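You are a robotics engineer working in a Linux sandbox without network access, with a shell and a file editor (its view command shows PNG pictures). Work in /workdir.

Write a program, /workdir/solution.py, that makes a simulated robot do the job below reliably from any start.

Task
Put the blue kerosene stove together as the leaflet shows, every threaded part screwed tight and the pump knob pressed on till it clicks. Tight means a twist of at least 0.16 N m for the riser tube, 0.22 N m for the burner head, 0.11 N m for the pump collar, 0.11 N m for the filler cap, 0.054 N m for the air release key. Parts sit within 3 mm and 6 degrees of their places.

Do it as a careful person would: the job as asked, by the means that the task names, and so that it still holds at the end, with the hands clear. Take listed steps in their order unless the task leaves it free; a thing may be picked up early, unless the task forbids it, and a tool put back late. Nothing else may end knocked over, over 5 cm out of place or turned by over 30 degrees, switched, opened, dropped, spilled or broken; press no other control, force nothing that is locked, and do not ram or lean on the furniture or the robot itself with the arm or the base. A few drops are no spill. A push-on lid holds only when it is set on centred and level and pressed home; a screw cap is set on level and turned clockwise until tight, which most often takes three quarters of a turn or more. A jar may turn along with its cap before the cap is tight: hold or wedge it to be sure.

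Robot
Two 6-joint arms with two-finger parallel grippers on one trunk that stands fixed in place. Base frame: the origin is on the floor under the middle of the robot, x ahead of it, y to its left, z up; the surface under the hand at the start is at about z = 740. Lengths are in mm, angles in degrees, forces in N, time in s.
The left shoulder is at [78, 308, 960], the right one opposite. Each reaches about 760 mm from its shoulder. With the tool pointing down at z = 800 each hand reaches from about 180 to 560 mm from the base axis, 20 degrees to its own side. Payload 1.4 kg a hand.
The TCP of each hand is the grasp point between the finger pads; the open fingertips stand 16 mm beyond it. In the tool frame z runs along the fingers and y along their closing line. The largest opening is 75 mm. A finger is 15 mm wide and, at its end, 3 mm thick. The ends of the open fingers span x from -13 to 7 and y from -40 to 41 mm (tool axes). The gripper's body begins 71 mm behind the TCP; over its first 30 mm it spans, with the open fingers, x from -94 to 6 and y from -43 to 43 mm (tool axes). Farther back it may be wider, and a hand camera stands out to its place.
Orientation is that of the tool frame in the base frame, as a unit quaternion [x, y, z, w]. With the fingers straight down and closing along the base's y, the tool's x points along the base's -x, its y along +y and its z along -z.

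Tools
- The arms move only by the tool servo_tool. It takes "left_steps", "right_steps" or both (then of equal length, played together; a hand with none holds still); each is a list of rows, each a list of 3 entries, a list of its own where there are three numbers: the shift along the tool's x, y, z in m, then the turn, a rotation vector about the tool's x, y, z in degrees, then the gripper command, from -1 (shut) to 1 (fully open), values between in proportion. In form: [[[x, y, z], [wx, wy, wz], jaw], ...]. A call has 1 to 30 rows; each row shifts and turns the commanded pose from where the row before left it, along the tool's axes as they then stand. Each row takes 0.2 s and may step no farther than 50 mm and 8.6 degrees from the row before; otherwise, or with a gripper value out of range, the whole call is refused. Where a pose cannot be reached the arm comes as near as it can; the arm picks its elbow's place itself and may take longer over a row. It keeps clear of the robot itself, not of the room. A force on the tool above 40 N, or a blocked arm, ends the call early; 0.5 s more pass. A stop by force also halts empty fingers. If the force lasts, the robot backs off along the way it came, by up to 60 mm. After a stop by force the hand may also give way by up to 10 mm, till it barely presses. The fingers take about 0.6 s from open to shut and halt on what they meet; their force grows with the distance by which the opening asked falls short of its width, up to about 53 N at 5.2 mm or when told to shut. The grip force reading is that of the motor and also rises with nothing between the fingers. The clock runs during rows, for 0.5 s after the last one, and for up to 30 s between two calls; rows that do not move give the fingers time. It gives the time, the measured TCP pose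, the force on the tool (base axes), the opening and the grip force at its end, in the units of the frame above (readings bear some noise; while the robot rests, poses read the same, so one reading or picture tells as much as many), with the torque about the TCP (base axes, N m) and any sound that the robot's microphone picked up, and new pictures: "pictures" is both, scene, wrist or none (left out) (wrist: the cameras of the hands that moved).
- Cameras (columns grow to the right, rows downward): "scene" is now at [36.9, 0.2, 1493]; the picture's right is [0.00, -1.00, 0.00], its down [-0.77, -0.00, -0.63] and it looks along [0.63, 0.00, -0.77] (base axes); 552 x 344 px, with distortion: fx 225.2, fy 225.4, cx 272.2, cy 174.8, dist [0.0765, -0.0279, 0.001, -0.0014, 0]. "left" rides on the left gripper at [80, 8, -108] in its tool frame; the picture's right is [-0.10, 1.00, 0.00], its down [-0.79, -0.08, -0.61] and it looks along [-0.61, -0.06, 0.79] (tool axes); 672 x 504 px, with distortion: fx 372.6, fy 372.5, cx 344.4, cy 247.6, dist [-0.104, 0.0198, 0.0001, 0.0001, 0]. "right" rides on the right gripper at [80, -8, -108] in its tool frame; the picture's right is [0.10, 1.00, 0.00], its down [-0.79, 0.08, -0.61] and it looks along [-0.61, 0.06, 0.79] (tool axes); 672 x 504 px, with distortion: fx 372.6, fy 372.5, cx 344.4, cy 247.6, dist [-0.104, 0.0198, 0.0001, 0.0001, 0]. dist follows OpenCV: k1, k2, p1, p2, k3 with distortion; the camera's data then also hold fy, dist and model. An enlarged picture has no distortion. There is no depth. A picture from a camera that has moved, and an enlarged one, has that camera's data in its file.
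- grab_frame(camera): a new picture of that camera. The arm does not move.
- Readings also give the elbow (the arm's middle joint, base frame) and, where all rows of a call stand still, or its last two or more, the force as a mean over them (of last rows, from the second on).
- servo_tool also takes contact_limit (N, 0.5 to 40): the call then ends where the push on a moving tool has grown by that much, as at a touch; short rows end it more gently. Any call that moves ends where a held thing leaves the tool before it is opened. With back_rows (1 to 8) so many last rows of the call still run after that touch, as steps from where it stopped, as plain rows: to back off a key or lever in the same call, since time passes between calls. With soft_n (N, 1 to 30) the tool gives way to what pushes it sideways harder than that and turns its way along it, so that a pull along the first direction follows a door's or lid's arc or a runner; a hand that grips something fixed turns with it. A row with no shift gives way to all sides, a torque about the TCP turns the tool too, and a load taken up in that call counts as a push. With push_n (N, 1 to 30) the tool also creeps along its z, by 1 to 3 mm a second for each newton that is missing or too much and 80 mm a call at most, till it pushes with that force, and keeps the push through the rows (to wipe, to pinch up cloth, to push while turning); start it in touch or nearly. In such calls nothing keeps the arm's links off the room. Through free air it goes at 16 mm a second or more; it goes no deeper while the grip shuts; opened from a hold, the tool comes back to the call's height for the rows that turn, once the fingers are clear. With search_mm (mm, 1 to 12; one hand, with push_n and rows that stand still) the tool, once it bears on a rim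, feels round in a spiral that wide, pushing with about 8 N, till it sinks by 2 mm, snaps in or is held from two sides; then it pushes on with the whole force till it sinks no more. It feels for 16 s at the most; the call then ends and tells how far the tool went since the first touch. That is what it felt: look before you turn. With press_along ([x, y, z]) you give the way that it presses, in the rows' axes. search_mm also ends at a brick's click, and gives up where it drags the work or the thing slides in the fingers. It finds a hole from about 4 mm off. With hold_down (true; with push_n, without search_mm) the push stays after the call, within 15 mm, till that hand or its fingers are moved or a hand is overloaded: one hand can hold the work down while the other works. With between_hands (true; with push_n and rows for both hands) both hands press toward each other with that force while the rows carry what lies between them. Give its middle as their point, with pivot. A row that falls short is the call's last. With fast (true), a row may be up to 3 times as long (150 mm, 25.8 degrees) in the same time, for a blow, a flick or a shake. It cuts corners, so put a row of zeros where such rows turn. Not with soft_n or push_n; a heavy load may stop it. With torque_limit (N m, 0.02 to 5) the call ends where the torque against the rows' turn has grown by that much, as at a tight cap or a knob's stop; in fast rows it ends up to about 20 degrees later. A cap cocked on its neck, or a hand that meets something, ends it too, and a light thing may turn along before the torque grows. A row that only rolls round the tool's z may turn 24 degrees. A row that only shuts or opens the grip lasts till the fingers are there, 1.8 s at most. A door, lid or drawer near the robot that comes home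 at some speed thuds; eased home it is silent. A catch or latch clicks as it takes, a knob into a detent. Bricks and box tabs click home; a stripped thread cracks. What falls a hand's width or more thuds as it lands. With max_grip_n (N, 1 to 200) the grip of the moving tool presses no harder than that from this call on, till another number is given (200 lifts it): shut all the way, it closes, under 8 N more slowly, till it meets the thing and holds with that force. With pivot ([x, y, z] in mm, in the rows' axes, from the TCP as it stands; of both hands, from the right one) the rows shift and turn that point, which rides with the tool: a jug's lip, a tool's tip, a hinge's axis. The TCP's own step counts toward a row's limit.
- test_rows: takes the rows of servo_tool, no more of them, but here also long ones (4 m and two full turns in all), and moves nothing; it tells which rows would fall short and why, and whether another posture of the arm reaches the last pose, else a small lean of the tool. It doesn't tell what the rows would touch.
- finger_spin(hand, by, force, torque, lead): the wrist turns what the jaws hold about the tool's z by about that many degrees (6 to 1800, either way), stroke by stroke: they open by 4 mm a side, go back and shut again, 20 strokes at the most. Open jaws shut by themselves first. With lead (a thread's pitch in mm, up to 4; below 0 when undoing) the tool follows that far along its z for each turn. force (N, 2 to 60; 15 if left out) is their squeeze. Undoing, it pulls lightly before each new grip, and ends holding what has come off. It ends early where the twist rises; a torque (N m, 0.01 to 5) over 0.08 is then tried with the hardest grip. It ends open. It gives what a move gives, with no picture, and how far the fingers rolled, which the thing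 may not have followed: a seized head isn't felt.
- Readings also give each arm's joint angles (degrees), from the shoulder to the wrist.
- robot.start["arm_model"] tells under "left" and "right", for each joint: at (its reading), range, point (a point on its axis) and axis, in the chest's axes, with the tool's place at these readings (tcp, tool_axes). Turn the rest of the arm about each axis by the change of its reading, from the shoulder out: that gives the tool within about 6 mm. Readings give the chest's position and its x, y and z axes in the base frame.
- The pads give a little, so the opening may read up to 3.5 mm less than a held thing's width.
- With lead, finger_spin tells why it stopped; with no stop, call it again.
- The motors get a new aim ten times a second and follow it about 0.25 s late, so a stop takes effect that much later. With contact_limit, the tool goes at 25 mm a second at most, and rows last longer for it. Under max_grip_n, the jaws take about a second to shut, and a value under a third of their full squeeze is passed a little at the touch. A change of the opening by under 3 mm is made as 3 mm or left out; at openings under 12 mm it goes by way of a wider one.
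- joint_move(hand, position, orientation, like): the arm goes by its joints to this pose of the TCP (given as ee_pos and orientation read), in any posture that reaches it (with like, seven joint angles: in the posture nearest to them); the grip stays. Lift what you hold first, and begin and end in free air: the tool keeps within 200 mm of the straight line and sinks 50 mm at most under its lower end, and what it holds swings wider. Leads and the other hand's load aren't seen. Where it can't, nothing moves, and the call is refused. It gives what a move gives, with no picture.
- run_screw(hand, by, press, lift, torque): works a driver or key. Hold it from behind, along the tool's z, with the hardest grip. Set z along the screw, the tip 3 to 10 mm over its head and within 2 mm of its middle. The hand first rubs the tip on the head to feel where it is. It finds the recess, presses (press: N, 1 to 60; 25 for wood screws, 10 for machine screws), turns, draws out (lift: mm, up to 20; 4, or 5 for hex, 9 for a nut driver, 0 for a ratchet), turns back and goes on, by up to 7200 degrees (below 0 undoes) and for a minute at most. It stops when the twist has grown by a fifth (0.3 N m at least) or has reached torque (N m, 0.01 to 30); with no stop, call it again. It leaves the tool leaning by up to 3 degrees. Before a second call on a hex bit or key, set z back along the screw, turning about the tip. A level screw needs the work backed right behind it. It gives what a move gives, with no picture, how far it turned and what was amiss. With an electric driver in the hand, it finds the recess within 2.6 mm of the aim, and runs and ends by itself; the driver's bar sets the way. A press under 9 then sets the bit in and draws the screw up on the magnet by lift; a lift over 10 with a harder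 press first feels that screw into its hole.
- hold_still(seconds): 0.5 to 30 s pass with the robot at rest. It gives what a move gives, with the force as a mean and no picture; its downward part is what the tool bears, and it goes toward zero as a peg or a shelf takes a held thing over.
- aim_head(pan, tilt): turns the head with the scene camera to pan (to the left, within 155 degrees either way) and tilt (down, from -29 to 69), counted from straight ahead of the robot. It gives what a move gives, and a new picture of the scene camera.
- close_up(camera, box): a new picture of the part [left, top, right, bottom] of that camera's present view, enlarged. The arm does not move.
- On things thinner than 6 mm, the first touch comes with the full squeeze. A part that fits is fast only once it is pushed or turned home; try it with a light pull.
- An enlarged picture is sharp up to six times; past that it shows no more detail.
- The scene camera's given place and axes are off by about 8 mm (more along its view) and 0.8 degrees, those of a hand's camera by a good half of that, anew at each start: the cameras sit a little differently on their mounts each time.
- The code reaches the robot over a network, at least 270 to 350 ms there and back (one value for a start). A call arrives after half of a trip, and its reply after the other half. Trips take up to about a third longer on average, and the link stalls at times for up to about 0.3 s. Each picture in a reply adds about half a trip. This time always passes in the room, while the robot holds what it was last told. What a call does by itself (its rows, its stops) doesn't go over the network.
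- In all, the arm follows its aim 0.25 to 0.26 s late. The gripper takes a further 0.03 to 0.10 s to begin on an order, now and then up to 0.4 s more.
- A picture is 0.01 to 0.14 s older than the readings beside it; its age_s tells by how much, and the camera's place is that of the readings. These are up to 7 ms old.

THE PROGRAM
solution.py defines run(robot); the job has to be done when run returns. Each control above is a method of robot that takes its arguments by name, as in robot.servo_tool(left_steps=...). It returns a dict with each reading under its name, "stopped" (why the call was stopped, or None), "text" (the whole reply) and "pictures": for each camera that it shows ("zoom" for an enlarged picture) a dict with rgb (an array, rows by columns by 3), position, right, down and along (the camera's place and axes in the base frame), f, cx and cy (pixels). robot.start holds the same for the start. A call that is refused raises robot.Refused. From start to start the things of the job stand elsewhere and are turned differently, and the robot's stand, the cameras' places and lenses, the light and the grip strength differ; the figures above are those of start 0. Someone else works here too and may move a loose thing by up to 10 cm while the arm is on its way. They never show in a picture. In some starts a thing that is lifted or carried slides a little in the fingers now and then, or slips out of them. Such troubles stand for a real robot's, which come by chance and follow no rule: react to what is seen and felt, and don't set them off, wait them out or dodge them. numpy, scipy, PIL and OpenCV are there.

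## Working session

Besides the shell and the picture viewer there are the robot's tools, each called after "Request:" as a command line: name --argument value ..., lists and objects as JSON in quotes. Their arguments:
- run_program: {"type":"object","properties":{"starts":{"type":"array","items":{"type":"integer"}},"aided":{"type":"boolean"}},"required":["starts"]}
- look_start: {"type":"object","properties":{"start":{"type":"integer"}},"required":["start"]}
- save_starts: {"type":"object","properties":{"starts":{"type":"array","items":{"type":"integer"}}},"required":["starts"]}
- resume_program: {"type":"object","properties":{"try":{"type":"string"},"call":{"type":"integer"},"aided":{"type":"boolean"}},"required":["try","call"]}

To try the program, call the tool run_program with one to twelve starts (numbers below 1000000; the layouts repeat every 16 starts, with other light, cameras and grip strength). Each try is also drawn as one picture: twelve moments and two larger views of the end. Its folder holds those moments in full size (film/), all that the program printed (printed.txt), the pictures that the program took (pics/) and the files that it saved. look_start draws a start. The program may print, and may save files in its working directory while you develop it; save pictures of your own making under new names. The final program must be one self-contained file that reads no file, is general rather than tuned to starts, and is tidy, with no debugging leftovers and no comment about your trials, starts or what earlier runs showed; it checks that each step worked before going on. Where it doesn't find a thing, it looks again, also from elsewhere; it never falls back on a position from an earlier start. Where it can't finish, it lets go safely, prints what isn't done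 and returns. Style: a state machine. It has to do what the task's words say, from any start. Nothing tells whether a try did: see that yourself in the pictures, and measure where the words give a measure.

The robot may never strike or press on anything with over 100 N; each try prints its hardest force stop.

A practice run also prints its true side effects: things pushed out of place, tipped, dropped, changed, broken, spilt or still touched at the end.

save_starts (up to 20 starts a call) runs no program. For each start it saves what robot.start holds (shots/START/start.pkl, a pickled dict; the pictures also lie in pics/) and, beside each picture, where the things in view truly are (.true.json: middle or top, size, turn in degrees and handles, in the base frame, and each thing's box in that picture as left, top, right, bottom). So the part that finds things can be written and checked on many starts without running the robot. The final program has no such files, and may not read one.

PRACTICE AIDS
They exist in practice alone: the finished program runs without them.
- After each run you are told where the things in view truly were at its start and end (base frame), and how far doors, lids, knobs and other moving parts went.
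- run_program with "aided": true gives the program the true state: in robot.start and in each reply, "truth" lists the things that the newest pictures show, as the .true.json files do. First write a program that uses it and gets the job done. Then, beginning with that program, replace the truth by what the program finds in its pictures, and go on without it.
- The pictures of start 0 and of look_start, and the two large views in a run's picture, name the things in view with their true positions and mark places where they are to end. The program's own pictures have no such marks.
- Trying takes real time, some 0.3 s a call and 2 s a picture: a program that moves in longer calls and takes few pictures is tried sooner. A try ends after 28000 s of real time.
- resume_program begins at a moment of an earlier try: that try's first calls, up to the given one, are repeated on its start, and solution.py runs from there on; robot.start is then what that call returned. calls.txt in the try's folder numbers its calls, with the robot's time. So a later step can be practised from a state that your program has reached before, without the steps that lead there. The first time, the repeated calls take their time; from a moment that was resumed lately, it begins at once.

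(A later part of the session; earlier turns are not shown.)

```bash
cd /workdir; python3 tl.py '023_start412' 2>/dev/null | head -40; sed -n 1,200p runs/023_start412/dev.txt | cut -c1-170 | grep -v "  land \|  wrist\|  shove" | head -120
```

```text
412 128tank[321.5 40.9] 138[pump collar is not where it was] put:pumpcol put:pumpkno | 204 filler ttttttt 390[filler cap does not go in] ttttttt 512[filler cap does not go in] put:fillecap ttttttt 673[filler cap does not go in] ttttttt 795[filler cap does not go in] put:fillecap ttttttt 958[filler cap does not go in] ttttttt 1088[filler cap does not go in] put:fillecap ttttttt 1260[filler cap does not go in] put:fillecap SKIP filler  | 1275 124MB CUT 1302 

0s c0 p3 STATE survey
4s c8 p9 adopt ((r head 0 .95 853) (ng cup 0 .88 872) (r tube 0 .85 958) (er cap 0 .89 920) (collar 0 .94 1020) (se key 0 .90 978) (er cap 0 .98 913) (er cap 0 .94 950) (
4s c8 p9 STATE calibrate
17s c10 p10 left fingers [-1.5 -4.5 1.7] .91
21s c12 p11 sight tank 105.0 [30.3 -4.9 7.0 -2.0 -2.2 1.3] .99 384
24s c14 p12 sight tank 18.1 [4.5 -2.1 2.0 -.39 -.22 -.47] 1.0 408
32s c17 p13 right fingers [3.9 3.8 -.41] .95
36s c19 p14 sight tank 97.0 [4.8 -2.9 -11.6 -1.8 1.7 1.1] .95 326
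39s c21 p15 sight tank 17.1 [2.6 5.6 2.8 -.23 -.34 -.07] .99 342
47s c24 p16 sight rack 9.0 [-12.6 -4.3 -1.2 .33 1.5 .80] .96 438
47s c24 p16 drawbacks (0 8 16 24 32 40)
47s c24 p16 STATE clear_way
47s c24 p16 haul (326 38 -98) 36 ()
47s c24 p16 STATE move_tank
54s c26 p17 sight tank 7.5 [2.8 4.5 .47 -.18 -.41 .07] .98 384
57s c27 p17 place_at ([-.57 .55 -3.0])
62s c29 p18 sight tank 7.5 [2.5 -2.0 -.80 -.18 -.41 -.24] .89 334
67s c32 p18 place_at ([-1.9 -3.0 -3.5] [-.99 -2.1 -2.5] [-.90 -1.9 -2.0])
68s c33 p18 tank grips (16.9 21.4)
70s c34 p18 drag .03 ([-.27 .04 1.5] [-.30 -.13 5.4]) ([.00 .00 2.0] [.00 -.00 2.0]) (T [612.6 122.2] -93.0 0)
72s c35 p18 drag .10 ([-2.1 .19 2.9] [-3.0 -1.0 6.9]) ([-9.5 .16 .50] [-10.0 -1.2 -.98]) (T [600.2 123.3] -91.0 0)
74s c36 p18 drag .16 ([-4.5 .40 4.8] [-9.1 -3.1 10.4]) ([-13.3 .56 .06] [-19.8 -2.7 -1.1]) (T [577.4 121.3] -92.0 0)
76s c37 p18 drag .26 ([-5.8 .76 5.8] [-11.4 -3.7 12.4]) ([-8.0 2.7 -.18] [-11.7 .80 -.47]) (T [542.6 121.2] -93.0 0)
77s c38 p18 drag .39 ([-6.0 1.1 6.0] [-11.5 -3.4 13.3]) ([-.90 3.2 -.02] [-5.9 2.1 -.10]) (T [502.6 119.2] -93.0 0)
79s c39 p18 drag .53 ([-5.8 1.3 5.8] [-11.5 -3.3 13.9]) ([1.1 1.3 -.37] [-3.5 .57 -.01]) (T [460.8 114.1] -94.0 0)
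81s c40 p18 drag .66 ([-5.3 .99 5.4] [-11.5 -3.6 14.0]) ([4.6 -2.4 -.03] [-1.8 -2.1 .91]) (T [423.0 100.0] -95.0 0)
82s c41 p18 drag .80 ([-4.7 .71 4.9] [-11.3 -4.0 14.0]) ([5.5 -2.4 -.11] [-2.0 -3.0 1.5]) (T [385.1 78.9] -96.0 0)
84s c42 p18 drag .93 ([-4.3 .41 4.6] [-11.2 -4.2 14.0]) ([5.3 -2.8 .15] [-2.4 -2.4 2.2]) (T [347.3 52.8] -97.0 0)
86s c43 p18 drag 1.0 ([-4.0 .11 4.6] [-11.2 -4.3 14.0]) ([3.7 -2.9 .58] [-3.3 -1.7 2.8]) (T [326.3 37.8] -97.0 0)
101s c50 p19 sight tank 40.4 [-4.4 1.1 2.2 -.10 1.0 .96] .96 312
101s c50 p19 adopt ()
105s c52 p20 sight tank 7.1 [3.5 -.60 .60 .07 -.09 -.18] .99 347
105s c52 p20 adopt ((er cap 0 .98 7))
105s c52 p20 tight route -1
110s c54 p21 sight tank 5 [.69 .04 .20 -.08 -.13 .14] .97 353
110s c54 p21 adopt ((er cap 0 .98 4))
120s c57 p22 sight tank 8.1 [.42 7.1 3.1 .42 .16 -.48] .99 384
120s c57 p22 adopt ((er cap 0 .88 10) (er cap 0 .93 5) (er cap 0 .94 9))
124s c59 p23 sight tank 5.8 [-1.6 -4.6 1.7 -.21 -.38 -.36] .96 372
124s c59 p23 adopt ((ng cup 0 .92 13))
128s c61 p24 sight tank 5.3 [.52 -4.5 .23 -.00 -.07 -.38] .97 339
128s c61 p24 adopt ((ng cup 0 .95 3))
128s c61 p24 tank [321.5 40.9 740.0] -96.4 (T [326.3 37.8] -97.0 0) (True True True True True)
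128s c61 p24 STATE lay_out
138s c63 p25 adopt ((collar 0 .59 None))
138s c63 p25 SETBACK Trouble('the pump collar is not where it was')
138s c63 p25 STATE recover
141s c65 p25 STATE resume
141s c65 p25 STATE search
144s c67 p26 adopt ((collar 90 .63 12))
144s c67 p26 STATE resume
144s c67 p26 STATE examine
147s c69 p27 adopt ((collar 180 .65 1))
147s c70 p28 recognise pump collar 0 ((0 0 .81 .36 -6) (90 -18 .69 .17 -51) (180 0 .79 .15 -65) (90 168 .57 .23 -23)) (T [314.8 191.5] .00 15.0 22.0 0)
147s c70 p28 STATE resume
147s c70 p28 STATE lay_out
152s c72 p29 adopt ((collar 0 .60 2))
152s c72 p29 sight pump collar 6.0 [-4.9 -1.2 4.9 .39 -.23 .21] .76 58
152s c72 p29 before left pump collar 20 10.5 [-1.8 .74 .00 .00 -.00 -.00]
157s c75 p29 place_at ([2.0 1.8 -.82] [-.62 -1.1 -.29])
159s c76 p29 shut 30.8 [-1.8 -1.6 -.38] (T [314.8 191.5] .00 15.0 22.0 0)
173s c81 p29 put pump collar 0 [456.2 -75.7 740.0] (T [314.8 191.5] .00 15.0 22.0 0)
173s c81 p29 STATE resume
173s c81 p29 STATE lay_out
185s c84 p30 adopt ((r tube 0 .91 9) (p knob 0 .74 7))
185s c84 p30 sight pump knob 6.0 [3.9 .55 -2.3 .09 .14 .15] 1.0 44
185s c84 p30 before right pump knob 35 9.5 [7.2 3.6 .00 -.00 .00 .00]
191s c87 p30 place_at ([.30 -4.6 -2.9] [-.57 1.2 -2.6])
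192s c88 p30 shut 24.8 [-1.5 1.2 -2.1] (T [187.2 361.2] .00 22.0 -18.0 0)
204s c93 p30 put pump knob 0 [501.1 -405.2 740.0] (T [428.9 230.7] .00 22.0 -38.0 0)
204s c93 p30 STATE resume
204s c93 p30 STATE lay_out
204s c93 p30 STATE fetch
204s c93 p30 ===== filler cap 116MB
208s c95 p31 adopt ((ng cup 0 .90 8) (er cap 0 .91 2) (se key 0 .92 11) (er cap 0 .99 1) (p knob 0 .87 6))
208s c95 p31 sight filler cap 6.0 [.02 .56 -1.7 -.02 .20 .16] 1.0 40
208s c95 p31 before right filler cap 0 .03 [-.25 -1.5 .00 .00 .00 .00]
212s c97 p31 place_at ([-.08 .17 -1.7])
214s c98 p31 shut 30.1 [-.19 .24 -1.4] (T [102.1 143.2] .00 24.0 -23.0 0)
216s c99 p31 STATE insert
216s c99 p31 tip 5 0 [-.76 -.65 .00] [38.4 12.6 113.8 51.0 .20 -.42] (-105 105)
220s c102 p33 in hand [-4.3 .92 4.8 -.41 -1.2 -.24] .94 .55 111
220s c102 p33 sight tank 5 [-.45 -.72 -2.1 -.47 .03 -.19] .91 739
220s c102 p33 measured [4.0 1.7 22.7] 5.8 30.1 (T [102.1 143.2] .00 24.0 -23.0 0)
220s c102 p33 TRIAL filler cap 5.0 0 1.8
233s c108 p33  landed [-6.1 -2.4 10.8] 4.0 30.3 (T [102.1 143.2] .00 24.0 -23.0 0)
237s c110 p33 TRIAL filler cap 8.0 0 -1.8
250s c117 p33  landed [-4.6 -5.6 9.1] 6.9 30.3 (T [102.1 143.2] .00 24.0 -23.0 0)
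254s c119 p33 TRIAL filler cap 5.0 -2 0
262s c124 p33  landed [-6.6 -5.5 8.0] 3.8 30.3 (T [102.1 143.2] .00 24.0 -23.0 0)
270s c130 p35 in hand [-4.5 .99 5.0 -.71 -1.2 -.26] .95 .56 117
270s c130 p35 sight tank 5 [-1.3 -.01 -1.1 -.13 .23 .12] .93 720
270s c130 p35 measured [-.03 .29 29.0] 4.7 30.3 (T [102.1 143.2] .00 24.0 -23.0 0)
270s c130 p35 REAL
270s c130 p35 try 0
284s c137 p35  landed [-5.2 -2.8 11.8] 4.9 30.3 (T [102.1 143.2] .00 24.0 -23.0 0)
288s c139 p35 try 1
300s c146 p35  landed [-6.1 -2.3 9.3] 4.1 30.3 (T [102.1 143.2] .00 24.0 -23.0 0)
304s c148 p35 try 2
316s c155 p35  landed [-4.7 -4.6 8.5] 3.8 30.3 (T [102.1 143.2] .00 24.0 -23.0 0)
322s c158 p35  settled [3.6 2.1 .42] 5.2 30.3 (T [102.1 143.2] .00 24.0 -23.0 0)
324s c159 p35  upright [3.9 3.7 -7.1] .76 30.3 (T [102.1 143.2] .00 24.0 -23.0 0)
324s c159 p35  VERDICT filler cap False (T [102.1 143.2] .00 24.0 -23.0 0) [164.3 -30.2 106.0]
328s c163 p37 in hand [-4.6 1.0 5.2 -1.1 -1.1 -.27] .97 .57 122
328s c163 p37 sight tank 5 [-.24 1.0 .13 -.01 .03 .16] .93 703
328s c163 p37 measured [-1.5 -.54 29.8] 4.3 30.3 (T [102.1 143.2] .00 24.0 -23.0 0)
328s c163 p37 try 3
340s c169 p37  landed [-5.1 -3.8 9.1] 4.5 30.3 (T [102.1 143.2] .00 24.0 -23.0 0)
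344s c171 p37 try 4
354s c177 p37  landed [-7.6 -2.5 9.5] 4.2 30.1 (T [102.1 143.2] .00 24.0 -23.0 0)
358s c179 p37 try 5
367s c184 p37  landed [-4.7 -5.9 9.3] 4.7 30.1 (T [102.1 143.2] .00 24.0 -23.0 0)
371s c186 p37  settled [-1.4 -3.2 3.0] 4.7 30.3 (T [102.1 143.2] .00 24.0 -23.0 0)
373s c187 p37  upright [-1.1 -3.3 3.4] .45 30.3 (T [102.1 143.2] .00 24.0 -23.0 0)
373s c187 p37  VERDICT filler cap False (T [102.1 143.2] .00 24.0 -23.0 0) [164.3 -30.2 106.0]
373s c187 p37 try 6
384s c193 p37  landed [-4.6 -3.5 9.3] 3.7 30.1 (T [102.1 143.2] .00 24.0 -23.0 0)
390s c196 p37 SETBACK Trouble('the filler cap does not go in')
390s c196 p37 STATE recover
391s c197 p37 STATE insert
```

```bash
cd /workdir; cat src/j_skills.py src/l_job.py
```

```text
from i_plans import *


# ---------------------------------------------------------------------------
# Taking, putting down and hauling
# ---------------------------------------------------------------------------

def sight_rack(bench, view):
    return bench.sight(bench.rack, [view], 6) or bench.find_rack([view]) and bench.sight(bench.rack, [view])


def sight_before_grasp(grasp):
    """Go before the part and look at it; False if it has moved so far that the grasp must be chosen anew."""
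    hand, part, planned = grasp.hand, grasp.thing, grasp.tool
    bench = hand.bench
    hand.travel(grasp.before(grasp.back), grasp.jaw)
    view = hand.look()
    if part.carrier is bench.rack:
        found = sight_rack(bench, view)
    else:
        found = part in bench.refresh(view, part)
        if found and part.kind.period and part.kind.upright in (RING, KEY, PLUNGER):
            align(view, part, view.gripper + bench.bodies([part]))
        found = found and bench.sight(part, [view])
    if not found:
        if part.carrier is None:
            part.lose()
        raise Trouble(f'the {part.kind.name} is not where it was')
    change = twist_between(planned, grasp.tool)
    DEV.say('before', hand.side, part.kind.name, grasp.pitch, hand.joints[5], change)  # dev
    return norm(change[:3]) < 20 and norm(change[3:]) < 15 and hand.reaches(grasp.tool)


def has_hold(hand, width):
    return max(width - 4.5, 2) < hand.width < width + 2.5


def check_hold(hand, width):
    if not has_hold(hand, width):
        raise Trouble(f'the fingers stand at {hand.width} mm instead of {width}')


def take(grasp, error=np.eye(4), lift=True):
    """Close in on a part and grip it; error carries the grasp from where it is believed to where it is tried."""
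    hand, part, goal = grasp.hand, grasp.thing, error @ grasp.tool
    rise = grasp.lifted[:3, 3] - grasp.tool[:3, 3]
    hand.follow(hand.line(goal @ pose((14 - grasp.back) * UP), 8))
    hand.place_at(goal, PINCH, 2.0, 10)
    hand.shut()
    DEV.say('shut', hand.width, hand.miss(goal, PINCH), DEV.truth(part.kind.name, apply(inverse(hand.bench.tank.frame), part.place)[:2]))  # dev
    if not has_hold(hand, grasp.width):
        part.doubt()
        raise Trouble(f'the fingers have missed the {part.kind.name}')
    slip = twist_between(pose(PINCH), inverse(hand.frame) @ goal @ pose(PINCH)) * vec(1, 0, 1, 0, 1, 0)
    part.kind, part.local, part.carrier, part.fallen = part.kind.upright, nudged(grasp.grip, slip, PINCH), hand, False
    if lift:
        hand.go(shifted(hand.frame, rise), step=12)
        check_hold(hand, grasp.width)
        DEV.hook('taken', grasp)  # dev


def withdraw(hand, distance=50.0):
    """Back away from what stands between the open fingers."""
    ways = (shifted(hand.frame, distance * UP), hand.frame @ pose(-distance * UP))
    hand.go(next((tool for tool in ways if hand.reaches(tool)), ways[-1]), step=14)


def lower_onto(hand, frame):
    """Bring the held part to this pose on the table, and press it down lightly."""
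    above, near, below = (shifted(frame, height * UP) @ inverse(hand.held.local) for height in (35, 8, -2))
    hand.travel(above)
    hand.press(hand.line(near, 12) + hand.line(below, 4, start=near), 1.0)


def put_down(grasp, frame):
    hand, part = grasp.hand, grasp.thing
    lower_onto(hand, frame)
    part.lay(part.frame)
    hand.let_go(grasp.width + 20)
    withdraw(hand, grasp.back - 5)
    DEV.say('put', part.kind.name, round(lean_of(frame)), part.place, DEV.truth(part.kind.name, apply(inverse(hand.bench.tank.frame), part.place)[:2]))  # dev


def set_aside(grasp):
    """Put a held part down wherever there is room; it is to be looked at again."""
    for spot in free_spots(grasp.hand, grasp.thing)[:60:3]:
        for goal in landings(grasp, spot, grasp.rest)[:1]:
            put_down(grasp, goal)
            grasp.thing.fallen = True
            return
    raise Trouble(f'there is no room for the {grasp.thing.kind.name}')


def stand_up(grasp, frame, grips):
    """Stand a long part on the table, and swing the hand up over it while the fingers hold it only loosely."""
    hand, part = grasp.hand, grasp.thing
    lower_onto(hand, frame)
    hand.shut(max_grip_n=4)
    hand.bear([hand.joints_for(frame @ inverse(grip)) for grip in grips], -1.5 * UP, PINCH)
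    hand.shut(max_grip_n=200)
    check_hold(hand, grasp.width)
    part.local = shifted(grips[-1], (inverse(hand.frame) @ frame - grips[-1])[2, 3] * UP)
    grasp.grip, grasp.rest = part.local, np.eye(4)
    DEV.say('stood', twist_between(grips[-1], inverse(hand.frame) @ frame), DEV.truth(part.kind.name, apply(inverse(hand.bench.tank.frame), part.place)[:2]))  # dev
    hand.go(shifted(hand.frame, 25 * UP), step=12)


def rake(hand, stroke):
    hand.travel(stroke[0], 0)
    hand.go(stroke[1], step=6)
    hand.follow(hand.line(stroke[-1], 6, start=stroke[1]))
    hand.go(shifted(hand.frame, 40 * UP), 30)


def play_together(orders_of, jaw=None):
    counts = np.max([hand.row_counts(orders) for hand, orders in orders_of.items()], 0)
    return play_rows({hand: hand.rows(orders, jaw, counts) for hand, orders in orders_of.items()})


def grip_tank(bench, haul):
    list(haul.grips)[1].park()
    for hand, local in haul.grips.items():
        hand.travel(bench.tank.frame @ local @ pose(-45 * UP), 45)
        tank = hand.locate_tank([hand.look()])
        if norm(bench.tank.place - haul.at(0)[:3, 3]) > 15:
            raise Trouble('the tank is not where it was')
        hand.place_at(tank @ local, PINCH, 2.5, 12)
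    play_together({hand: [hand.order] * 2 for hand in haul.grips}, 0)
    DEV.say('tank grips', [hand.width for hand in haul.grips])  # dev
    for hand, width in zip(haul.grips, (16.7, 22)):
        check_hold(hand, width)


def drag_tank(bench, haul):
    """Slide the tank along its way with both hands, each pulling as hard as it must to keep up.

    The right hand, high up on the drum, lifts as it pulls, so that the tank does not tip.
    """
    grips = {hand: inverse(haul.at(0)) @ hand.frame for hand in haul.grips}
    forces = {hand: vec(0, 0, 1 if hand.sign > 0 else 5) for hand in grips}

    def tool(hand, part):
        return shifted(haul.tool(hand, grips[hand], part), 2 * UP)
    done = 0.0
    for step in range(24):
        misses = {hand: hand.miss(tool(hand, done), PINCH) for hand in grips}
        worst = max(norm(miss) for miss in misses.values())
        if min(hand.width for hand in grips) < 8 or done == 1 and (worst < 8 or step > 16):
            break
        ahead = min(1, done + np.clip(60 - 2 * worst, 0, min(48, 12 + 12 * step)) / haul.length)
        orders = {}
        for hand, force in forces.items():
            force += 0.7 * hand.force_for(misses[hand])
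            force[:2] *= min(1, (8 if hand.sign > 0 else 12) / (norm(force[:2]) + 1e-9))
            force[2] = np.clip(force[2], -2 if hand.sign > 0 else 0.8 * norm(force[:2]), 14)
            path = [hand.joints_for(tool(hand, part)) for part in np.linspace(done, ahead, 5)[1:]]
            orders[hand] = [joints + hand.sag + hand.load_for(joints, force) for joints in path]
        going = play_together(orders)
        DEV.say('drag', float(ahead), list(forces.values()), list(misses.values()), DEV.truth('tank'))  # dev
        if not going:
            break
        done = ahead
    play_together({hand: np.linspace(hand.order, hand.joints_for(shifted(hand.frame, -2 * UP)) + hand.sag, 5)[1:]
                   for hand in grips})
    held = [hand.frame @ inverse(haul.tool(hand, grip, done)) @ haul.at(done) for hand, grip in grips.items() if hand.width > 8]
    bench.tank.loosen(10, 4, held[0] if held else None)


def release_tank(left, right):
    play_together({hand: [hand.joints + hand.sag] * 3 for hand in (left, right)}, 50)
    withdraw(left, 60)
    left.park()
    withdraw(right, 60)
from k_fitting import *


# ---------------------------------------------------------------------------
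# The job, as a state machine: each state does one step and returns the next state
# ---------------------------------------------------------------------------

SEATS = [Seat(RISER, pose(29.6 * UP), 9, 10, 2.5, turns=1440, squeeze=22),
         Seat(CUP, pose(75.2 * UP), 11.7, 10, 3.2),
         Seat(HEAD, pose(78 * UP), 9, 10, 3.2, turns=1455, squeeze=15),
         Seat(INNER_CAP, pose(111.5 * UP), 12.3, 6, 4.5),
         Seat(OUTER_CAP, pose(111.5 * UP), 6.8, 4, 4.5, peg=True, clear=18),
         *(Seat(LEG, SOCKETS[index] @ pose(-33.8 * UP), 33.8, 9, 4.5, peg=True, drop=22) for index in (2, 0, 1)),
         Seat(RING, pose(153.4 * UP), 10.5, 0, 0),
         Seat(FILLER_CAP, pose(NECK - 12 * UP), 12, 5, 5, turns=1080, squeeze=23),
         Seat(KEY, pose(NECK + 4.8 * UP), 7.2, 7, 2.5, turns=1080, squeeze=14),
         Seat(PLUNGER, pose(BARREL - 62 * UP), 62, 8, 4.5, peg=True, drop=25),
         Seat(COLLAR, pose(BARREL - 11 * UP), 11, 6, 3, turns=1080, squeeze=23, clear=49),
         Seat(KNOB, pose(BARREL + 29 * UP), 9, 10, 2.5)]
LOOKOUTS = [vec(x, y, TABLE) for y in (-460, -260, -60, 60, 260, 460) for x in (330, 580)]
MOST_STATES, MOST_SETBACKS, MOST_MOVES, MOST_HAULS = 400, 8, 12, 4


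class Job:
    """Stage is the state to come back to after a setback or a side task."""

    def __init__(self, robot):
        self.robot, self.bench = robot, Bench(robot)
        self.left, self.right = self.hands = [Hand(robot, side, self.bench) for side in SIDES]
        self.seats = list(SEATS)
        self.stage = self.survey
        self.haul = self.grasp = self.fitting = None
        self.setbacks = self.hauls = 0
        self.drawbacks, self.moves, self.laid_out, self.fitted = {}, Counter(), [], []

    def run(self):
        state = self.stage
        for _ in range(MOST_STATES):
            DEV.say('STATE', state.__name__)  # dev
            try:
                state = state()
            except (Trouble, self.robot.Refused, np.linalg.LinAlgError) as trouble:
                print(f'Setback: {trouble}')
                DEV.say('SETBACK', repr(trouble)[:200])  # dev
                self.setbacks += 1
                state = self.recover if self.setbacks <= MOST_SETBACKS else None
            if state is None:
                return

    # Helpers

    @property
    def seat(self):
        return self.seats[0]

    def begin(self, stage):
        self.stage, self.setbacks = stage, 0
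        return stage

    def parts_for(self, seat):
        return [part for part in self.bench.parts if part.kind.upright is seat.kind and part.known and part not in self.fitted]

    def fitter_of(self, part):
        return self.left if part.kind.upright in (RING, LEG) else self.right

    def use(self, hand):
        """Get the other hand out of this one's way."""
        for other in self.hands:
            if other is not hand:
                other.park()
        return hand

    def look_round(self, hand, views):
        """Look at the tank from several places; returns how often it showed."""
        point, count = self.bench.tank.middle, 0
        for view in views:
            if self.use(hand).visit(point, *view):
                view = hand.look()
                count += bool(self.bench.sight_tank([view]))
                if self.hauls:
                    self.bench.refresh(view)
        return count

    def scan(self, points):
        """Look at these places on the table with the hands' cameras, for as long as parts are missing."""
        for point in points:
            hand = nearest_first(self.hands, point)[0]
            if self.bench.missing and self.use(hand).visit(point, 330):
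                self.bench.discover([hand.look()], self.bench.missing)

    def pick(self, grasp):
        """Take a part, after a setback a little higher or lower; False if it has moved and the plan is void."""
        self.grasp, self.fitting = grasp, None
        self.use(grasp.hand)
        if not sight_before_grasp(grasp):
            return False
        take(grasp, pose((0, 3, 0, -3)[self.setbacks % 4] * (not grasp.thing.kind.angle) * UP))
        return True

    def relay(self, part, taker, keep_off=NO_POSTS):
        """Take a step toward having a loose part upright and within the taker's easy reach; False if there is none."""
        self.moves[part] += 1
        if self.moves[part] > MOST_MOVES:
            return False
        plan = turning_plan(self.hands, part, keep_off) or relay_plan(self.hands, part, taker, keep_off)
        if plan and self.pick(plan[0]):
            put_down(*plan)
        return bool(plan)

    def look_closely(self, hand, part):
        """A view of a loose part from close by, or None if the hand cannot get there."""
        roll = (0, 50, -50)[self.setbacks % 3]
        if any(self.use(hand).visit(part.middle, max(distance, 3 * part.kind.reach), roll) for distance in (190, 260, 330)):
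            view = hand.look()
            if part not in self.bench.refresh(view, part):
                part.lose()
                raise Trouble(f'the {part.kind.name} is not where it seemed to be')
            return view

    def draw_in(self, part):
        """Rake in a part that is too far off to be gripped; False if it is not, or if that cannot be done."""
        hand = nearest_first(self.hands, part.place)[0]
        if norm((part.place - hand.base)[:2]) < 470 or grasps(hand, part):
            return False
        view = self.look_closely(hand, part)
        if view:
            self.bench.sight(part, [view])
        stroke = rake_plan(hand, part)
        if stroke:
            rake(hand, stroke)
            part.lose()
        return bool(stroke)

    def bring_near(self, part):
        """Take a step toward having a loose part handy; False if there is none."""
        taker = self.fitter_of(part)
        if part.carrier or self.moves[part] > MOST_MOVES or is_handy(taker, part):
            return False
        return self.relay(part, taker) or self.draw_in(part)

    def can_work_at(self, seat):
        """Whether the tank stands so that a hand can reach this seat with its part."""
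        if seat.kind in LONG_KINDS:
            return any(grasp_for_seat(self.hands, part, seat) for part in self.parts_for(seat))
        part = Thing(seat.kind, np.eye(4))
        ways = (Grasp(self.fitter_of(part), part, *seat.kind.holds[0], pitch) for pitch in seat.pitches)
        return any(seatings(grasp.hand, part, seat, grasp.grip, grasp.width) for grasp in ways)

    def in_place(self, frame):
        miss = frame[:3, 3] - self.seat.local[:3, 3]
        return norm(miss[:2]) < 3 and miss[2] < (8 if self.seat.kind is LEG else 3) and lean_of(frame) < 6

    # States that get things ready

    def survey(self):
        """Find the things on the table with the head's camera."""
        for hand in self.hands:
            hand.jump(hand.parking)
        for aim in HEAD_AIMS:
            if not self.bench.rack or self.bench.missing:
                self.bench.survey(aim, self.bench.load_of(None))
        if not self.bench.rack:
            raise Trouble('the tank or the rack is not in sight')
        return self.begin(self.calibrate)

    def calibrate(self):
        """Learn where each hand's fingers and camera truly are."""
        before = self.bench.tank.frame
        for hand in self.hands:
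            for across in (300, 380, 220):
                self.use(hand).travel(pose((330, hand.sign * across, 985), tool_axes(0)), 50)
                if hand.find_fingers(hand.look()):
                    break
            if not self.look_round(hand, ((330, 0), (300, -hand.sign * 50))):
                raise Trouble(f'the tank does not show to the {hand.side} hand')
        self.bench.realign(before)
        if self.use(self.left).visit(apply(self.bench.rack.frame, 40 * UP), 330):
            sight_rack(self.bench, self.left.look())
        hardest = next(seat for seat in SEATS if seat.kind is LEG)
        self.drawbacks = {place: drawback(place, self.left, hardest) for place in WORK_PLACES}
        DEV.say('drawbacks', list(self.drawbacks.values()))  # dev
        return self.begin(self.clear_way)

    def clear_way(self):
        """Plan the tank's way to where both hands can work on it, and take away what stands there."""
        plan = haul_plan(self.bench, *self.hands, self.drawbacks)
        if not plan:
            self.look_round(self.left, ((300, 40), (300, -40)))
            raise Trouble('there is no way to bring the tank within reach')
        self.haul, in_way = plan
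        DEV.say('haul', self.haul.place, self.haul.bow, [part.kind.name for part in in_way])  # dev
        for part in sorted(in_way, key=lambda part: norm(part.place - self.right.base)):
            if any(self.relay(part, taker, self.haul.swept) for taker in (self.fitter_of(part), self.left)):
                return self.resume
        return self.move_tank

    def move_tank(self):
        grip_tank(self.bench, self.haul)
        self.hauls += 1
        drag_tank(self.bench, self.haul)
        release_tank(*self.hands)
        for hand in self.hands[::-1]:
            self.look_round(hand, ((270, -80), (250, 0, 0, 10), (270, 80)))
        DEV.say('tank', self.bench.tank.place, yaw_of(self.bench.tank.frame), DEV.truth('tank'), [self.can_work_at(seat) for seat in self.seats])  # dev
        if all(map(self.can_work_at, self.seats)) or self.hauls >= MOST_HAULS:
            return self.begin(self.lay_out)
        if norm((self.bench.tank.place - self.haul.at(1)[:3, 3])[:2]) < 10:
            self.drawbacks[self.haul.place] += 100
        return self.clear_way

    def lay_out(self):
        """While the stove is low, bring near the parts that no hand could take straight to their seats."""
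        for seat in self.seats:
            for part in self.parts_for(seat):
                if part.carrier is None and part.kind is not RING and part not in self.laid_out:
                    if not grasp_for_seat(self.hands, part, seat) and self.bring_near(part):
                        return self.resume
                    self.laid_out.append(part)
        return self.begin(self.fetch)

    # States that fit one part

    def fetch(self):
        """Pick up the next part, or first get it to where and how it can be picked up."""
        if not self.seats:
            return None
        DEV.say('=====', self.seat.kind.name)  # dev
        parts = self.parts_for(self.seat)
        if not parts:
            return self.search
        for part in parts:
            grasp = grasp_for_seat(self.hands, part, self.seat)
            if grasp:
                return self.insert if self.pick(grasp) else self.fetch
        part = next((part for part in parts if not part.carrier), parts[0])
        plan = raising_plan(self.hands, part, self.seat)
        if plan and self.pick(plan[0]):
            stand_up(*plan)
            return self.insert
        if plan or self.bring_near(part):
            return self.resume
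        raise Trouble(f'the {part.kind.name} is out of reach')

    def insert(self):
        self.fitting = Fitting(self.grasp, self.seat)
        self.fitting.insert()
        self.stage = self.check
        return self.screw if self.seat.threaded else self.release

    def screw(self):
        self.fitting.screw()
        return self.release

    def release(self):
        self.stage = self.check
        self.fitting.release()
        return self.check

    def check(self):
        """See that the part sits in its place. The plunger's bright rod does not show well; it was felt into the barrel."""
        hand, part, seen = self.fitting.hand, self.fitting.part, None
        if part.kind is PLUNGER:
            return self.tick_off
        for view in (None, (230, -50, 0, 15), (230, 50, 0, 15)):
            if view is None or hand.visit(part.middle, *view):
                found = seen_on_stove(hand, part)
                seen = seen if found is None else found
                if found is not None and self.in_place(found):
                    break
        if seen is None:
            part.lose()
            self.stage = self.fetch
            raise Trouble(f'the {part.kind.name} is not on the stove')
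        if self.in_place(seen) and self.fitting.secure:
            return self.tick_off
        part.local = seen
        return self.take_again

    def tick_off(self):
        self.fitted.append(self.fitting.part)
        self.seats.pop(0)
        return self.begin(self.fetch)

    def take_again(self):
        """Grip a part that is on the stove but not home, to screw it on or to set it in anew."""
        hand, part, seat = self.fitting.hand, self.fitting.part, self.seat
        self.setbacks += 1
        self.grasp = grasp_for_seat([hand], part, seat)
        if not self.grasp or self.setbacks > MOST_SETBACKS:
            return None
        miss = part.local[:3, 3] - seat.local[:3, 3]
        engaged = seat.threaded and miss[2] < seat.entry - 2.5 and norm(miss[:2]) < 3.5
        hand.travel(self.grasp.before(self.grasp.back), self.grasp.jaw)
        error = hand.locate_tank([hand.look()]) @ inverse(self.bench.tank.frame)
        frame = error @ part.frame
        self.stage = self.check
        take(self.grasp, error, lift=not engaged)
        if not engaged:
            self.stage = self.fetch
            return self.insert
        self.fitting = Fitting(self.grasp, seat, frame, self.fitting.turned)
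        return self.screw

    # States that deal with setbacks

    def recover(self):
        """Get the hands into a known state, and work out what has become of the part that was held."""
        for hand in self.hands:
            if hand.held and self.fitting:
                firm = has_hold(hand, self.grasp.width)
                if firm and (self.seat.kind in LONG_KINDS or self.setbacks % 2):
                    return self.insert
                if not firm and self.fitting.over_seat:
                    return self.release
            self.empty(hand)
        return self.resume

    def empty(self, hand):
        """Put down what the hand still holds. A part that slips out just above its hole in the rack drops back in."""
        part, grasp, rack = hand.held, self.grasp, self.bench.rack
        if part and hand.width > 2:
            set_aside(grasp)
        elif part and grasp.carrier is rack and norm((part.frame - rack.frame @ grasp.origin)[:2, 3]) < 12:
            part.local, part.carrier, part.fallen = grasp.origin, rack, True
        elif part:
            part.lose()
        if hand.jaw == 0:
            hand.let_go(hand.width + 22)
            withdraw(hand)
        hand.send(hand.rows([hand.order]), max_grip_n=200)

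    def resume(self):
        """Take up the stage again, once it is known where and how each part lies that has fallen."""
        fallen = [part for part in self.bench.load_of(None) if part.fallen]
        if not fallen:
            return self.stage
        return self.examine if all(part.known for part in fallen) else self.search

    def search(self):
        """Look for missing parts: where they were last, then with the head's camera, then all over with the hands'."""
        bench, missing = self.bench, self.bench.missing
        self.scan([part.place for part in missing if part.fallen])
        for aim in HEAD_AIMS[:3]:
            if bench.missing:
                for hand in self.hands:
                    hand.park()
                bench.survey(aim, bench.missing)
        self.scan(LOOKOUTS)
        if bench.missing == missing:
            self.setbacks += 2
            for part in missing:
                part.fallen = True
            raise Trouble('nowhere in sight: ' + ', '.join(part.kind.name for part in missing))
        return self.resume

    def examine(self):
        """Look closely at a part that has fallen, to see how it rests."""
        part = next(part for part in self.bench.loose if part.fallen)
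        hand = nearest_first(self.hands, part.place)[0]
        if self.look_closely(hand, part):
            self.bench.recognise(hand.look(part.middle, np.clip(70 / part.kind.reach, 1, 2.5)), part)
        part.fallen = False
        return self.resume

    def finish(self):
        """Leave the hands empty and clear of the work, and tell what is not done."""
        for hand in self.hands:
            try:
                self.empty(hand)
                hand.park()
            except (Trouble, self.robot.Refused) as trouble:
                print(f'The {hand.side} hand could not be parked: {trouble}')
        if self.seats:
            print('Not done: ' + ', '.join(seat.kind.name for seat in self.seats))
        else:
            print('The stove is put together.')


def run(robot):
    robot = DEV.begin(robot)  # dev
    job = Job(robot)
    DEV.hook('job', job)  # dev
    job.run()
    job.finish()
```

```bash
cd /workdir; cat src/g_bench.py src/c_search.py; sed -n 2p runs/023_start412/dev.txt
```

```text
from f_belief import *


# ---------------------------------------------------------------------------
# The things on the table
# ---------------------------------------------------------------------------

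FIRM_KINDS = (RISER, CUP, HEAD, FILLER_CAP, COLLAR)
HEAD_AIMS = ((0, 56), (-25, 50), (25, 50), (0, 66), (0, 42))
TRUNK = np.array([(0, y, 1500, 148) for y in (-50, 0, 50)], float)
TILES = [vec(x, y, TABLE + 20) for y in (-290, 340) for x in (380, 650)]


class Trouble(Exception):
    """A step did not work out."""


def zoomed(robot, camera, lens, at, magnify):
    half = vec(lens.width, lens.height) / magnify / 2
    middle = np.clip(lens.project(at), half, vec(lens.width, lens.height) - half)
    box = [int(round(edge)) for edge in np.r_[middle - half, middle + half]]
    return View(robot.close_up(camera=camera, box=box)['pictures']['zoom'])


class Tank(Thing):
    """The tank's place (x, y, yaw) is among the unknowns of the belief."""

    def __init__(self, belief, frame):
        super().__init__(TANK, frame)
        self.belief = belief
        self.loosen(15, 4, frame)

    def loosen(self, shift, turning, frame=None):
        frame = self.frame if frame is None else frame
        self.unknowns = self.belief.add([*frame[:2, 3], yaw_of(frame)], [shift, shift, turning])

    @property
    def frame(self):
        return standing(self.belief.values[self.unknowns])


class Bench:
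    """The things on the table, as far as they are known."""

    def __init__(self, robot):
        self.robot, self.belief = robot, Belief()
        self.tank = self.rack = None
        self.parts = [Thing(kind, np.eye(4), known=False) for kind in LOOSE_KINDS]
        self.scene_error = np.zeros(3)

    @property
    def things(self):
        return [thing for thing in (self.tank, self.rack, *self.parts) if thing and thing.known]

    @property
    def loose(self):
        return [part for part in self.parts if part.known and part.carrier is None]

    @property
    def missing(self):
        return [part for part in self.parts if not part.known]

    def load_of(self, carrier):
        return [part for part in self.parts if part.carrier is carrier]

    def posts(self, without=()):
        return np.vstack([TRUNK] + [thing.posts for thing in self.things if thing not in without])

    def bodies(self, without=()):
        return [(thing.kind.shapes, thing.frame) for thing in self.things if thing not in without]

    def overview(self, aim):
        view = View(self.robot.aim_head(pan=aim[0], tilt=aim[1])['pictures']['scene'])
        view.frame = shifted(view.told, -self.scene_error)
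        DEV.view(view, self)  # dev
        return view

    def tile(self, wide, middle, across=720):
        magnify = wide.width * norm(middle - wide.eye) / (wide.focal[0] * across)
        view = zoomed(self.robot, 'scene', wide, middle, min(magnify, 6))
        view.frame = shifted(view.told, -self.scene_error)
        DEV.view(view, self)  # dev
        return view

    def find_tank(self, wide):
        for match in Search(wide, []).candidates([TANK])[:1]:
            view = self.tile(wide, match.middle, 520)
            fit = fit_body([view], TANK.shapes, match.frame, [10, 10, 0.1, 0.01, 0.01, 4], 18, TABLE)
            if match.quality > 0.3 and fit.support > 0.45:
                self.tank = Tank(self.belief, fit.frame)
        return bool(self.tank)

    def find_rack(self, views):
        """Look for the rack with what stands in it."""
        rack, load = self.rack, self.load_of(self.rack) if self.rack else []
        kind = loaded_rack([part.local for part in load if part.kind is LEG] if rack else RACK_LEGS)
        searches = [Search(view, view.gripper + self.bodies([rack, *load, *self.loose])) for view in views]
        matches = ranked(match for search in searches for match in search.candidates([kind], rack and rack.place, 220))
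        if not matches or matches[0].quality < GOOD_MATCH:
            return False
        if not rack:
            self.rack = Thing(RACK, matches[0].frame)
            self.parts += [Thing(LEG, local, self.rack) for local in RACK_LEGS] + [Thing(PLUNGER, RACK_PLUNGER, self.rack)]
        self.rack.set(matches[0].frame)
        return True

    def survey(self, aim, parts):
        """Search the whole table for these parts with the head's camera, and for the tank and the rack if need be."""
        wide = self.overview(aim)
        if self.tank or self.find_tank(wide):
            views = [self.tile(wide, middle) for middle in TILES]
            if not self.rack:
                self.find_rack(views)
            self.discover(views, parts)

    def discover(self, views, parts):
        """Search views from one place for these parts, wherever they may be."""
        searches = [Search(view, view.gripper + self.bodies(self.loose), any(part.fallen for part in parts)) for view in views]
        self.adopt([(part, distinct(match for search in searches for match in search.candidates(part.ways)))
                    for part in parts], views[0].eye)

    def adopt(self, offers, eye):
        """Give the parts the best of the matches on offer; returns those that have got one."""
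        others = [(part.middle, part.kind.radius) for part in self.loose if part not in dict(offers)]
        chosen = share_out(offers, eye, others)[1]
        DEV.say('adopt', [(p.kind.name[-6:], m[0].kind.angle if m else 0, round(float(m[0].quality), 2) if m else 0, round(norm(chosen[p].place - p.place)) if p in chosen else None) for p, m in offers])  # dev
        for part, match in chosen.items():
            part.set(match.frame, match.kind)
        return list(chosen)

    def realign(self, before):
        """Carry the head camera's findings along with the tank, which it had seen at before."""
        error = before[:3, 3] - self.tank.place
        self.scene_error += error
        for thing in (self.rack, *self.loose):
            thing.set(shifted(thing.frame, -error))

    def refresh(self, view, wanted=None):
        """Bring the places of the loose parts in a hand's view up to date; returns those that it shows."""
        on_tank = bool(wanted) and (wanted.fallen or wanted.place[2] > TABLE + 1)
        search, offers = Search(view, view.gripper + self.bodies(self.loose), on_tank), []
        for part in self.loose:
            shows = search.shows(part) and norm(part.place - view.eye) < 480
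            if shows or part is wanted:
                matches = [search.closest(part.kind, part.place, 22, yaw_of(part.frame))]
                if matches[0].quality < 0.75:
                    matches += [Match(match.kind, match.frame, match.quality - 0.05)
                                for match in search.candidates(part.ways, part.place)]
                offers.append((part, distinct(matches)))
        return self.adopt(offers, view.eye)

    def recognise(self, view, part):
        """Tell from close by in which way a part that has fallen rests."""
        search, others = Search(view, view.gripper + self.bodies(self.loose), True), view.gripper + self.bodies([part])
        matches = [search.closest(way, part.place, 0.6 * way.reach) for way in part.ways]
        if part.kind.upright is PLUNGER:
            align(view, matches[-1], others)
        else:
            matches += [search.closest(match.kind, match.place, 6, yaw_of(match.frame) + 180)
                        for match in matches if match.kind.period == 360]
        fits = {match: fit_body([view], match.kind.shapes, match.frame, [3, 3, 1, 2, 2, 5], 3, TABLE, others)
                for match in matches if match.quality > ranked(matches)[0].quality - 0.25}
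        most = max(max(fit.evidence for fit in fits.values()), 1)
        best = max(fits, key=lambda match: match.quality + 0.3 * fits[match].evidence / most + 0.02 * (not match.kind.angle))
        DEV.say('recognise', part.kind.name, best.kind.angle, [(m.kind.angle, round(yaw_of(m.frame)), m.quality, f.clarity, round(f.evidence)) for m, f in fits.items()], DEV.truth(part.kind.name, apply(inverse(self.tank.frame), part.place)[:2]))  # dev
        part.set(standing([*best.place[:2], yaw_of(fits[best].frame)], part.place[2]), best.kind)

    def sight(self, thing, views, shift=4.0, turning=5.0):
        """Fit a thing that stands still in views from one place, and learn from it about the arm."""
        view, middle, floor = views[0], pose(thing.kind.middle), thing.place[2]
        frozen, camera = view.frame, view.place
        load = [part for part in self.load_of(thing) if part.kind in ((LEG,) if thing is self.rack else FIRM_KINDS)]
        shapes = thing.kind.shapes + [Moved(shape, part.local) for part in load for shape in part.kind.shapes]
        unknowns = thing.unknowns if thing is self.tank else self.belief.add(
            [*thing.place[:2], yaw_of(thing.frame)], [50, 50, 20 if thing.kind.period else 0.01])

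        def predict(values):
            return frozen @ inverse(camera(values)) @ standing(values[unknowns], floor) @ middle
        index = np.r_[view.unknowns, unknowns]
        guess = predict(self.belief.values)
        if thing is self.tank:
            doubt = self.belief.doubt(predict, index)
            reach = max(2.5 * math.sqrt(np.trace(doubt[:3, :3])), 5)
        else:
            doubt = self.belief.doubt(predict, view.unknowns)
            doubt += np.diag(vec(shift, shift, 0, 0, 0, turning * bool(thing.kind.period)) ** 2)
            reach = 1.5 * shift
        others = view.gripper + self.bodies([thing, *load])
        fit = fit_body(views, shapes, guess @ inverse(middle), 4 * doubt, reach, TABLE, others, guess[:3, 3])
        if fit.support < 0.8 and thing in (self.tank, self.rack):
            bolder = fit_body(views, shapes, guess @ inverse(middle), 36 * doubt, 3 * reach, TABLE, others, guess[:3, 3])
            fit = bolder if bolder.support > fit.support + 0.1 else fit
        DEV.say('sight', thing.kind.name, round(reach, 1), twist_between(guess, fit.frame @ middle), round(fit.support, 2), fit.count)  # dev
        if fit.support > 0.5:
            self.belief.observe(predict, index, fit.frame @ middle, fit.information)
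            if thing is not self.tank:
                thing.set(standing(self.belief.values[unknowns], floor))
            return fit

    def sight_tank(self, views):
        """Fit the tank, searching the first view for it if it is not where it was."""
        fit = self.sight(self.tank, views)
        if not fit:
            matches = Search(views[0], views[0].gripper).candidates([TANK], self.tank.place, 300)
            if matches and matches[0].quality > 0.45:
                self.tank.loosen(10, 4, matches[0].frame)
                fit = self.sight(self.tank, views)
        return fit
from c_models import *


# ---------------------------------------------------------------------------
# Searching a picture for loose parts
# ---------------------------------------------------------------------------

FLOORS = TABLE + vec(0, 9.4, 104)
GOOD_MATCH = 0.6


class Match(Thing):
    """A place where a picture may show a kind of part."""

    def __init__(self, kind, frame, quality):
        super().__init__(kind, frame)
        self.quality = quality


def ranked(matches):
    return sorted(matches, key=lambda match: -match.quality)


def pixel_grid(middle, count, step):
    line = np.arange(-count, count + 1) * step
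    return np.stack(np.meshgrid(line + middle[0], line + middle[1]), -1)


class Search:
    """Looks for the shapes of parts among the colours of a view, leaving out what the bodies in hidden cover.

    A part that has fallen may also lie on the tank.
    """

    def __init__(self, view, hidden, on_tank=False):
        self.view, self.hidden, self.grounds = view, hidden, (WOOD, BLUE) if on_tank else (WOOD,)
        pixels = np.stack(np.meshgrid(np.arange(2, view.width, 4), np.arange(2, view.height, 4)), -1)
        material = cast(hidden, view.eye, view.rays(pixels), TABLE)[1].reshape(pixels.shape[:2])
        clear = cv2.erode(np.isin(material, self.grounds).astype(np.float32), np.ones((3, 3)))
        self.clear = cv2.resize(clear, (view.width, view.height))
        self.clear[[0, -1]] = self.clear[:, [0, -1]] = 0

    def spots(self, kind):
        """Places on the ground where a patch of the kind's colour shows, and how wide each patch is."""
        view = self.view
        mask = (view.likeness[kind.material] * self.clear > 0.5).astype(np.uint8)
        _, _, boxes, middles = cv2.connectedComponentsWithStats(cv2.morphologyEx(mask, cv2.MORPH_CLOSE, np.ones((3, 3))))
        for box, pixel in zip(boxes[1:], middles[1:]):
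            floor = TABLE
            if BLUE in self.grounds and box[4] > 20:
                ray = view.rays(pixel)
                behind = view.eye[2] + cast(self.hidden, view.eye, ray, TABLE)[0][0] * ray[0, 2]
                floor = FLOORS[np.argmin(abs(FLOORS - behind))]
            point = view.on_level(pixel, floor + kind.middle[2])[0]
            scale = norm(point - view.eye) / view.focal[0]
            if box[4] * scale ** 2 > 0.3 * kind.radius ** 2 and max(box[2:4]) * scale < 6 * kind.reach + 120:
                yield point - UP * kind.middle[2], max(box[2:4]) * scale

    def shows(self, thing):
        """Whether the thing would be in plain sight where it is thought to be."""
        middle, radius = thing.middle, thing.kind.radius
        points = middle + [0.7 * radius * toward(angle) for angle in range(0, 360, 45)]
        steep = unit(self.view.eye - middle)[2] > 0.55 and (middle - self.view.eye) @ self.view.frame[:3, 2] > 40
        return steep and sample(self.clear, self.view.project(points)).mean() > 0.8

    def match(self, kind, frame, span):
        """The best match of the kind within span of frame."""
        view, middle = self.view, apply(frame, kind.middle)
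        centre, scale = view.project(middle), view.focal[0] / ((middle - view.eye) @ view.frame[:3, 2])
        step = kind.reach * scale / 22
        inner, outer = pixel_grid(centre, 28, step), pixel_grid(centre, 29 + int(span * scale / step), step)
        drawn = cast([(kind.shapes, frame)], view.eye, view.rays(inner), TABLE - 0.5)[1].reshape(inner.shape[:2])
        body = (drawn > WOOD).astype(np.float32)
        margin = 3 if step > 0.8 else 5
        ring = cv2.dilate(body, np.ones((margin + 4,) * 2)) - cv2.dilate(body, np.ones((margin,) * 2))
        clear = sample(self.clear, outer)

        def total(mask, material=None):
            image = clear if material is None else sample(view.likeness[material], outer) * clear
            return cv2.matchTemplate(image, mask.astype(np.float32), cv2.TM_CCORR)
        shown = {material: total(drawn == material) for material in set(np.unique(drawn)) & set(view.likeness) - {WOOD}}
        weights = {material: (np.maximum(area, 0) + 1) ** -0.5 for material, area in shown.items()}
        filled = sum(total(drawn == material, material) * weights[material] for material in shown)
        filled = filled / (sum(shown[material] * weights[material] for material in shown) + 0.1)
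        around, ground = total(ring) + 1, sum(total(ring, material) for material in self.grounds)
        spilt = (0.6 * total(ring, kind.material) + 0.4 * (around - ground)) / around
        share = total(body) / (body.sum() + 1)
        quality = (filled - spilt) * (0.85 + 0.15 * share) * (share > 0.45)
        best = np.array(np.unravel_index(quality.argmax(), quality.shape))
        found = view.on_level(centre + (best[::-1] - (len(quality) - 1) / 2) * step, middle[2])[0]
        return Match(kind, shifted(frame, found - middle), quality.max())

    def closest(self, kind, place, span, yaw=None):
        """The best match about a place, near that yaw or at any."""
        step = 5 if kind.reach > 5 * kind.radius else 15
        yaws = np.arange(0, max(kind.period, 1), step) if yaw is None else [yaw]
        best = ranked(self.match(kind, flat_pose(place, yaw) @ pose(-kind.middle * (1, 1, 0)), span) for yaw in yaws)[0]
        for spread in (0.4 * step, 0.2 * step) if kind.period else (0,):
            trials = [best.frame @ flat_pose((0, 0, 0), yaw) for yaw in {-spread, 0, spread}]
            best = ranked(self.match(kind, trial, 0.2 * kind.reach) for trial in trials)[0]
        return best

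    def candidates(self, kinds, near=None, within=150.0):
        """Matches of these kinds, the best first."""
        return ranked(self.closest(kind, place, max(width / 2 - kind.radius, 0) + 0.5 * kind.reach)
                      for kind in kinds for place, width in self.spots(kind)
                      if (near is None or norm((place - near)[:2]) < within + width / 2) and 150 < place[0] < 950)


def align(view, thing, others):
    """Turn a thing with a wing, lugs or a bright rod to where its edges show best."""
    kind = thing.kind
    fitted = fit_body([view], kind.shapes, thing.frame, [5, 5, 2, 1, 1, 5], 6, TABLE, others).frame

    def clarity(frame):
        edges = Edges(view, kind.shapes, frame, others, TABLE, 3, 3)
        return edges.targets(np.zeros(len(edges.pixels)), 2.0)[1].mean() if len(edges.pixels) else 0
    pivot = apply(fitted, kind.shapes[0].middle)
    best = max((nudged(fitted, np.r_[0, 0, 0, yaw * UP], pivot) for yaw in wrap(np.arange(0, kind.period, 3), kind.period)),
               key=clarity)
    DEV.say('align', kind.name, wrap(yaw_of(best) - yaw_of(thing.frame)))  # dev
    thing.set(standing([*best[:2, 3], yaw_of(best)], thing.place[2]))


def distinct(matches):
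    """The best few matches, each at a place of its own."""
    kept = []
    for match in ranked(matches):
        if all(norm(match.middle - other.middle) > 18 for other in kept):
            kept.append(match)
    return kept[:3]


def share_out(offers, eye, taken=()):
    """From offers (part, matches), the best choice of at most one match per part, no two on the same patch."""
    if not offers:
        return 0.0, {}
    (part, matches), rest = offers[0], offers[1:]
    best = share_out(rest, eye, taken)
    for match in matches:
        middle, radius = match.middle, match.kind.radius
        if match.quality > GOOD_MATCH and all(norm(np.cross(middle - other, unit(middle - eye))) > 0.6 * (radius + size)
                                              for other, size in taken):
            worth, chosen = share_out(rest, eye, (*taken, (middle, radius)))
            if worth + match.quality - 0.3 > best[0]:
                best = worth + match.quality - 0.3, {**chosen, part: match}
    return best
4s c8 p9 adopt ((r head 0 .95 853) (ng cup 0 .88 872) (r tube 0 .85 958) (er cap 0 .89 920) (collar 0 .94 1020) (se key 0 .90 978) (er cap 0 .98 913) (er cap 0 .94 950) (p knob 0 .71 995) (t ring 0 .89 1029))
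```

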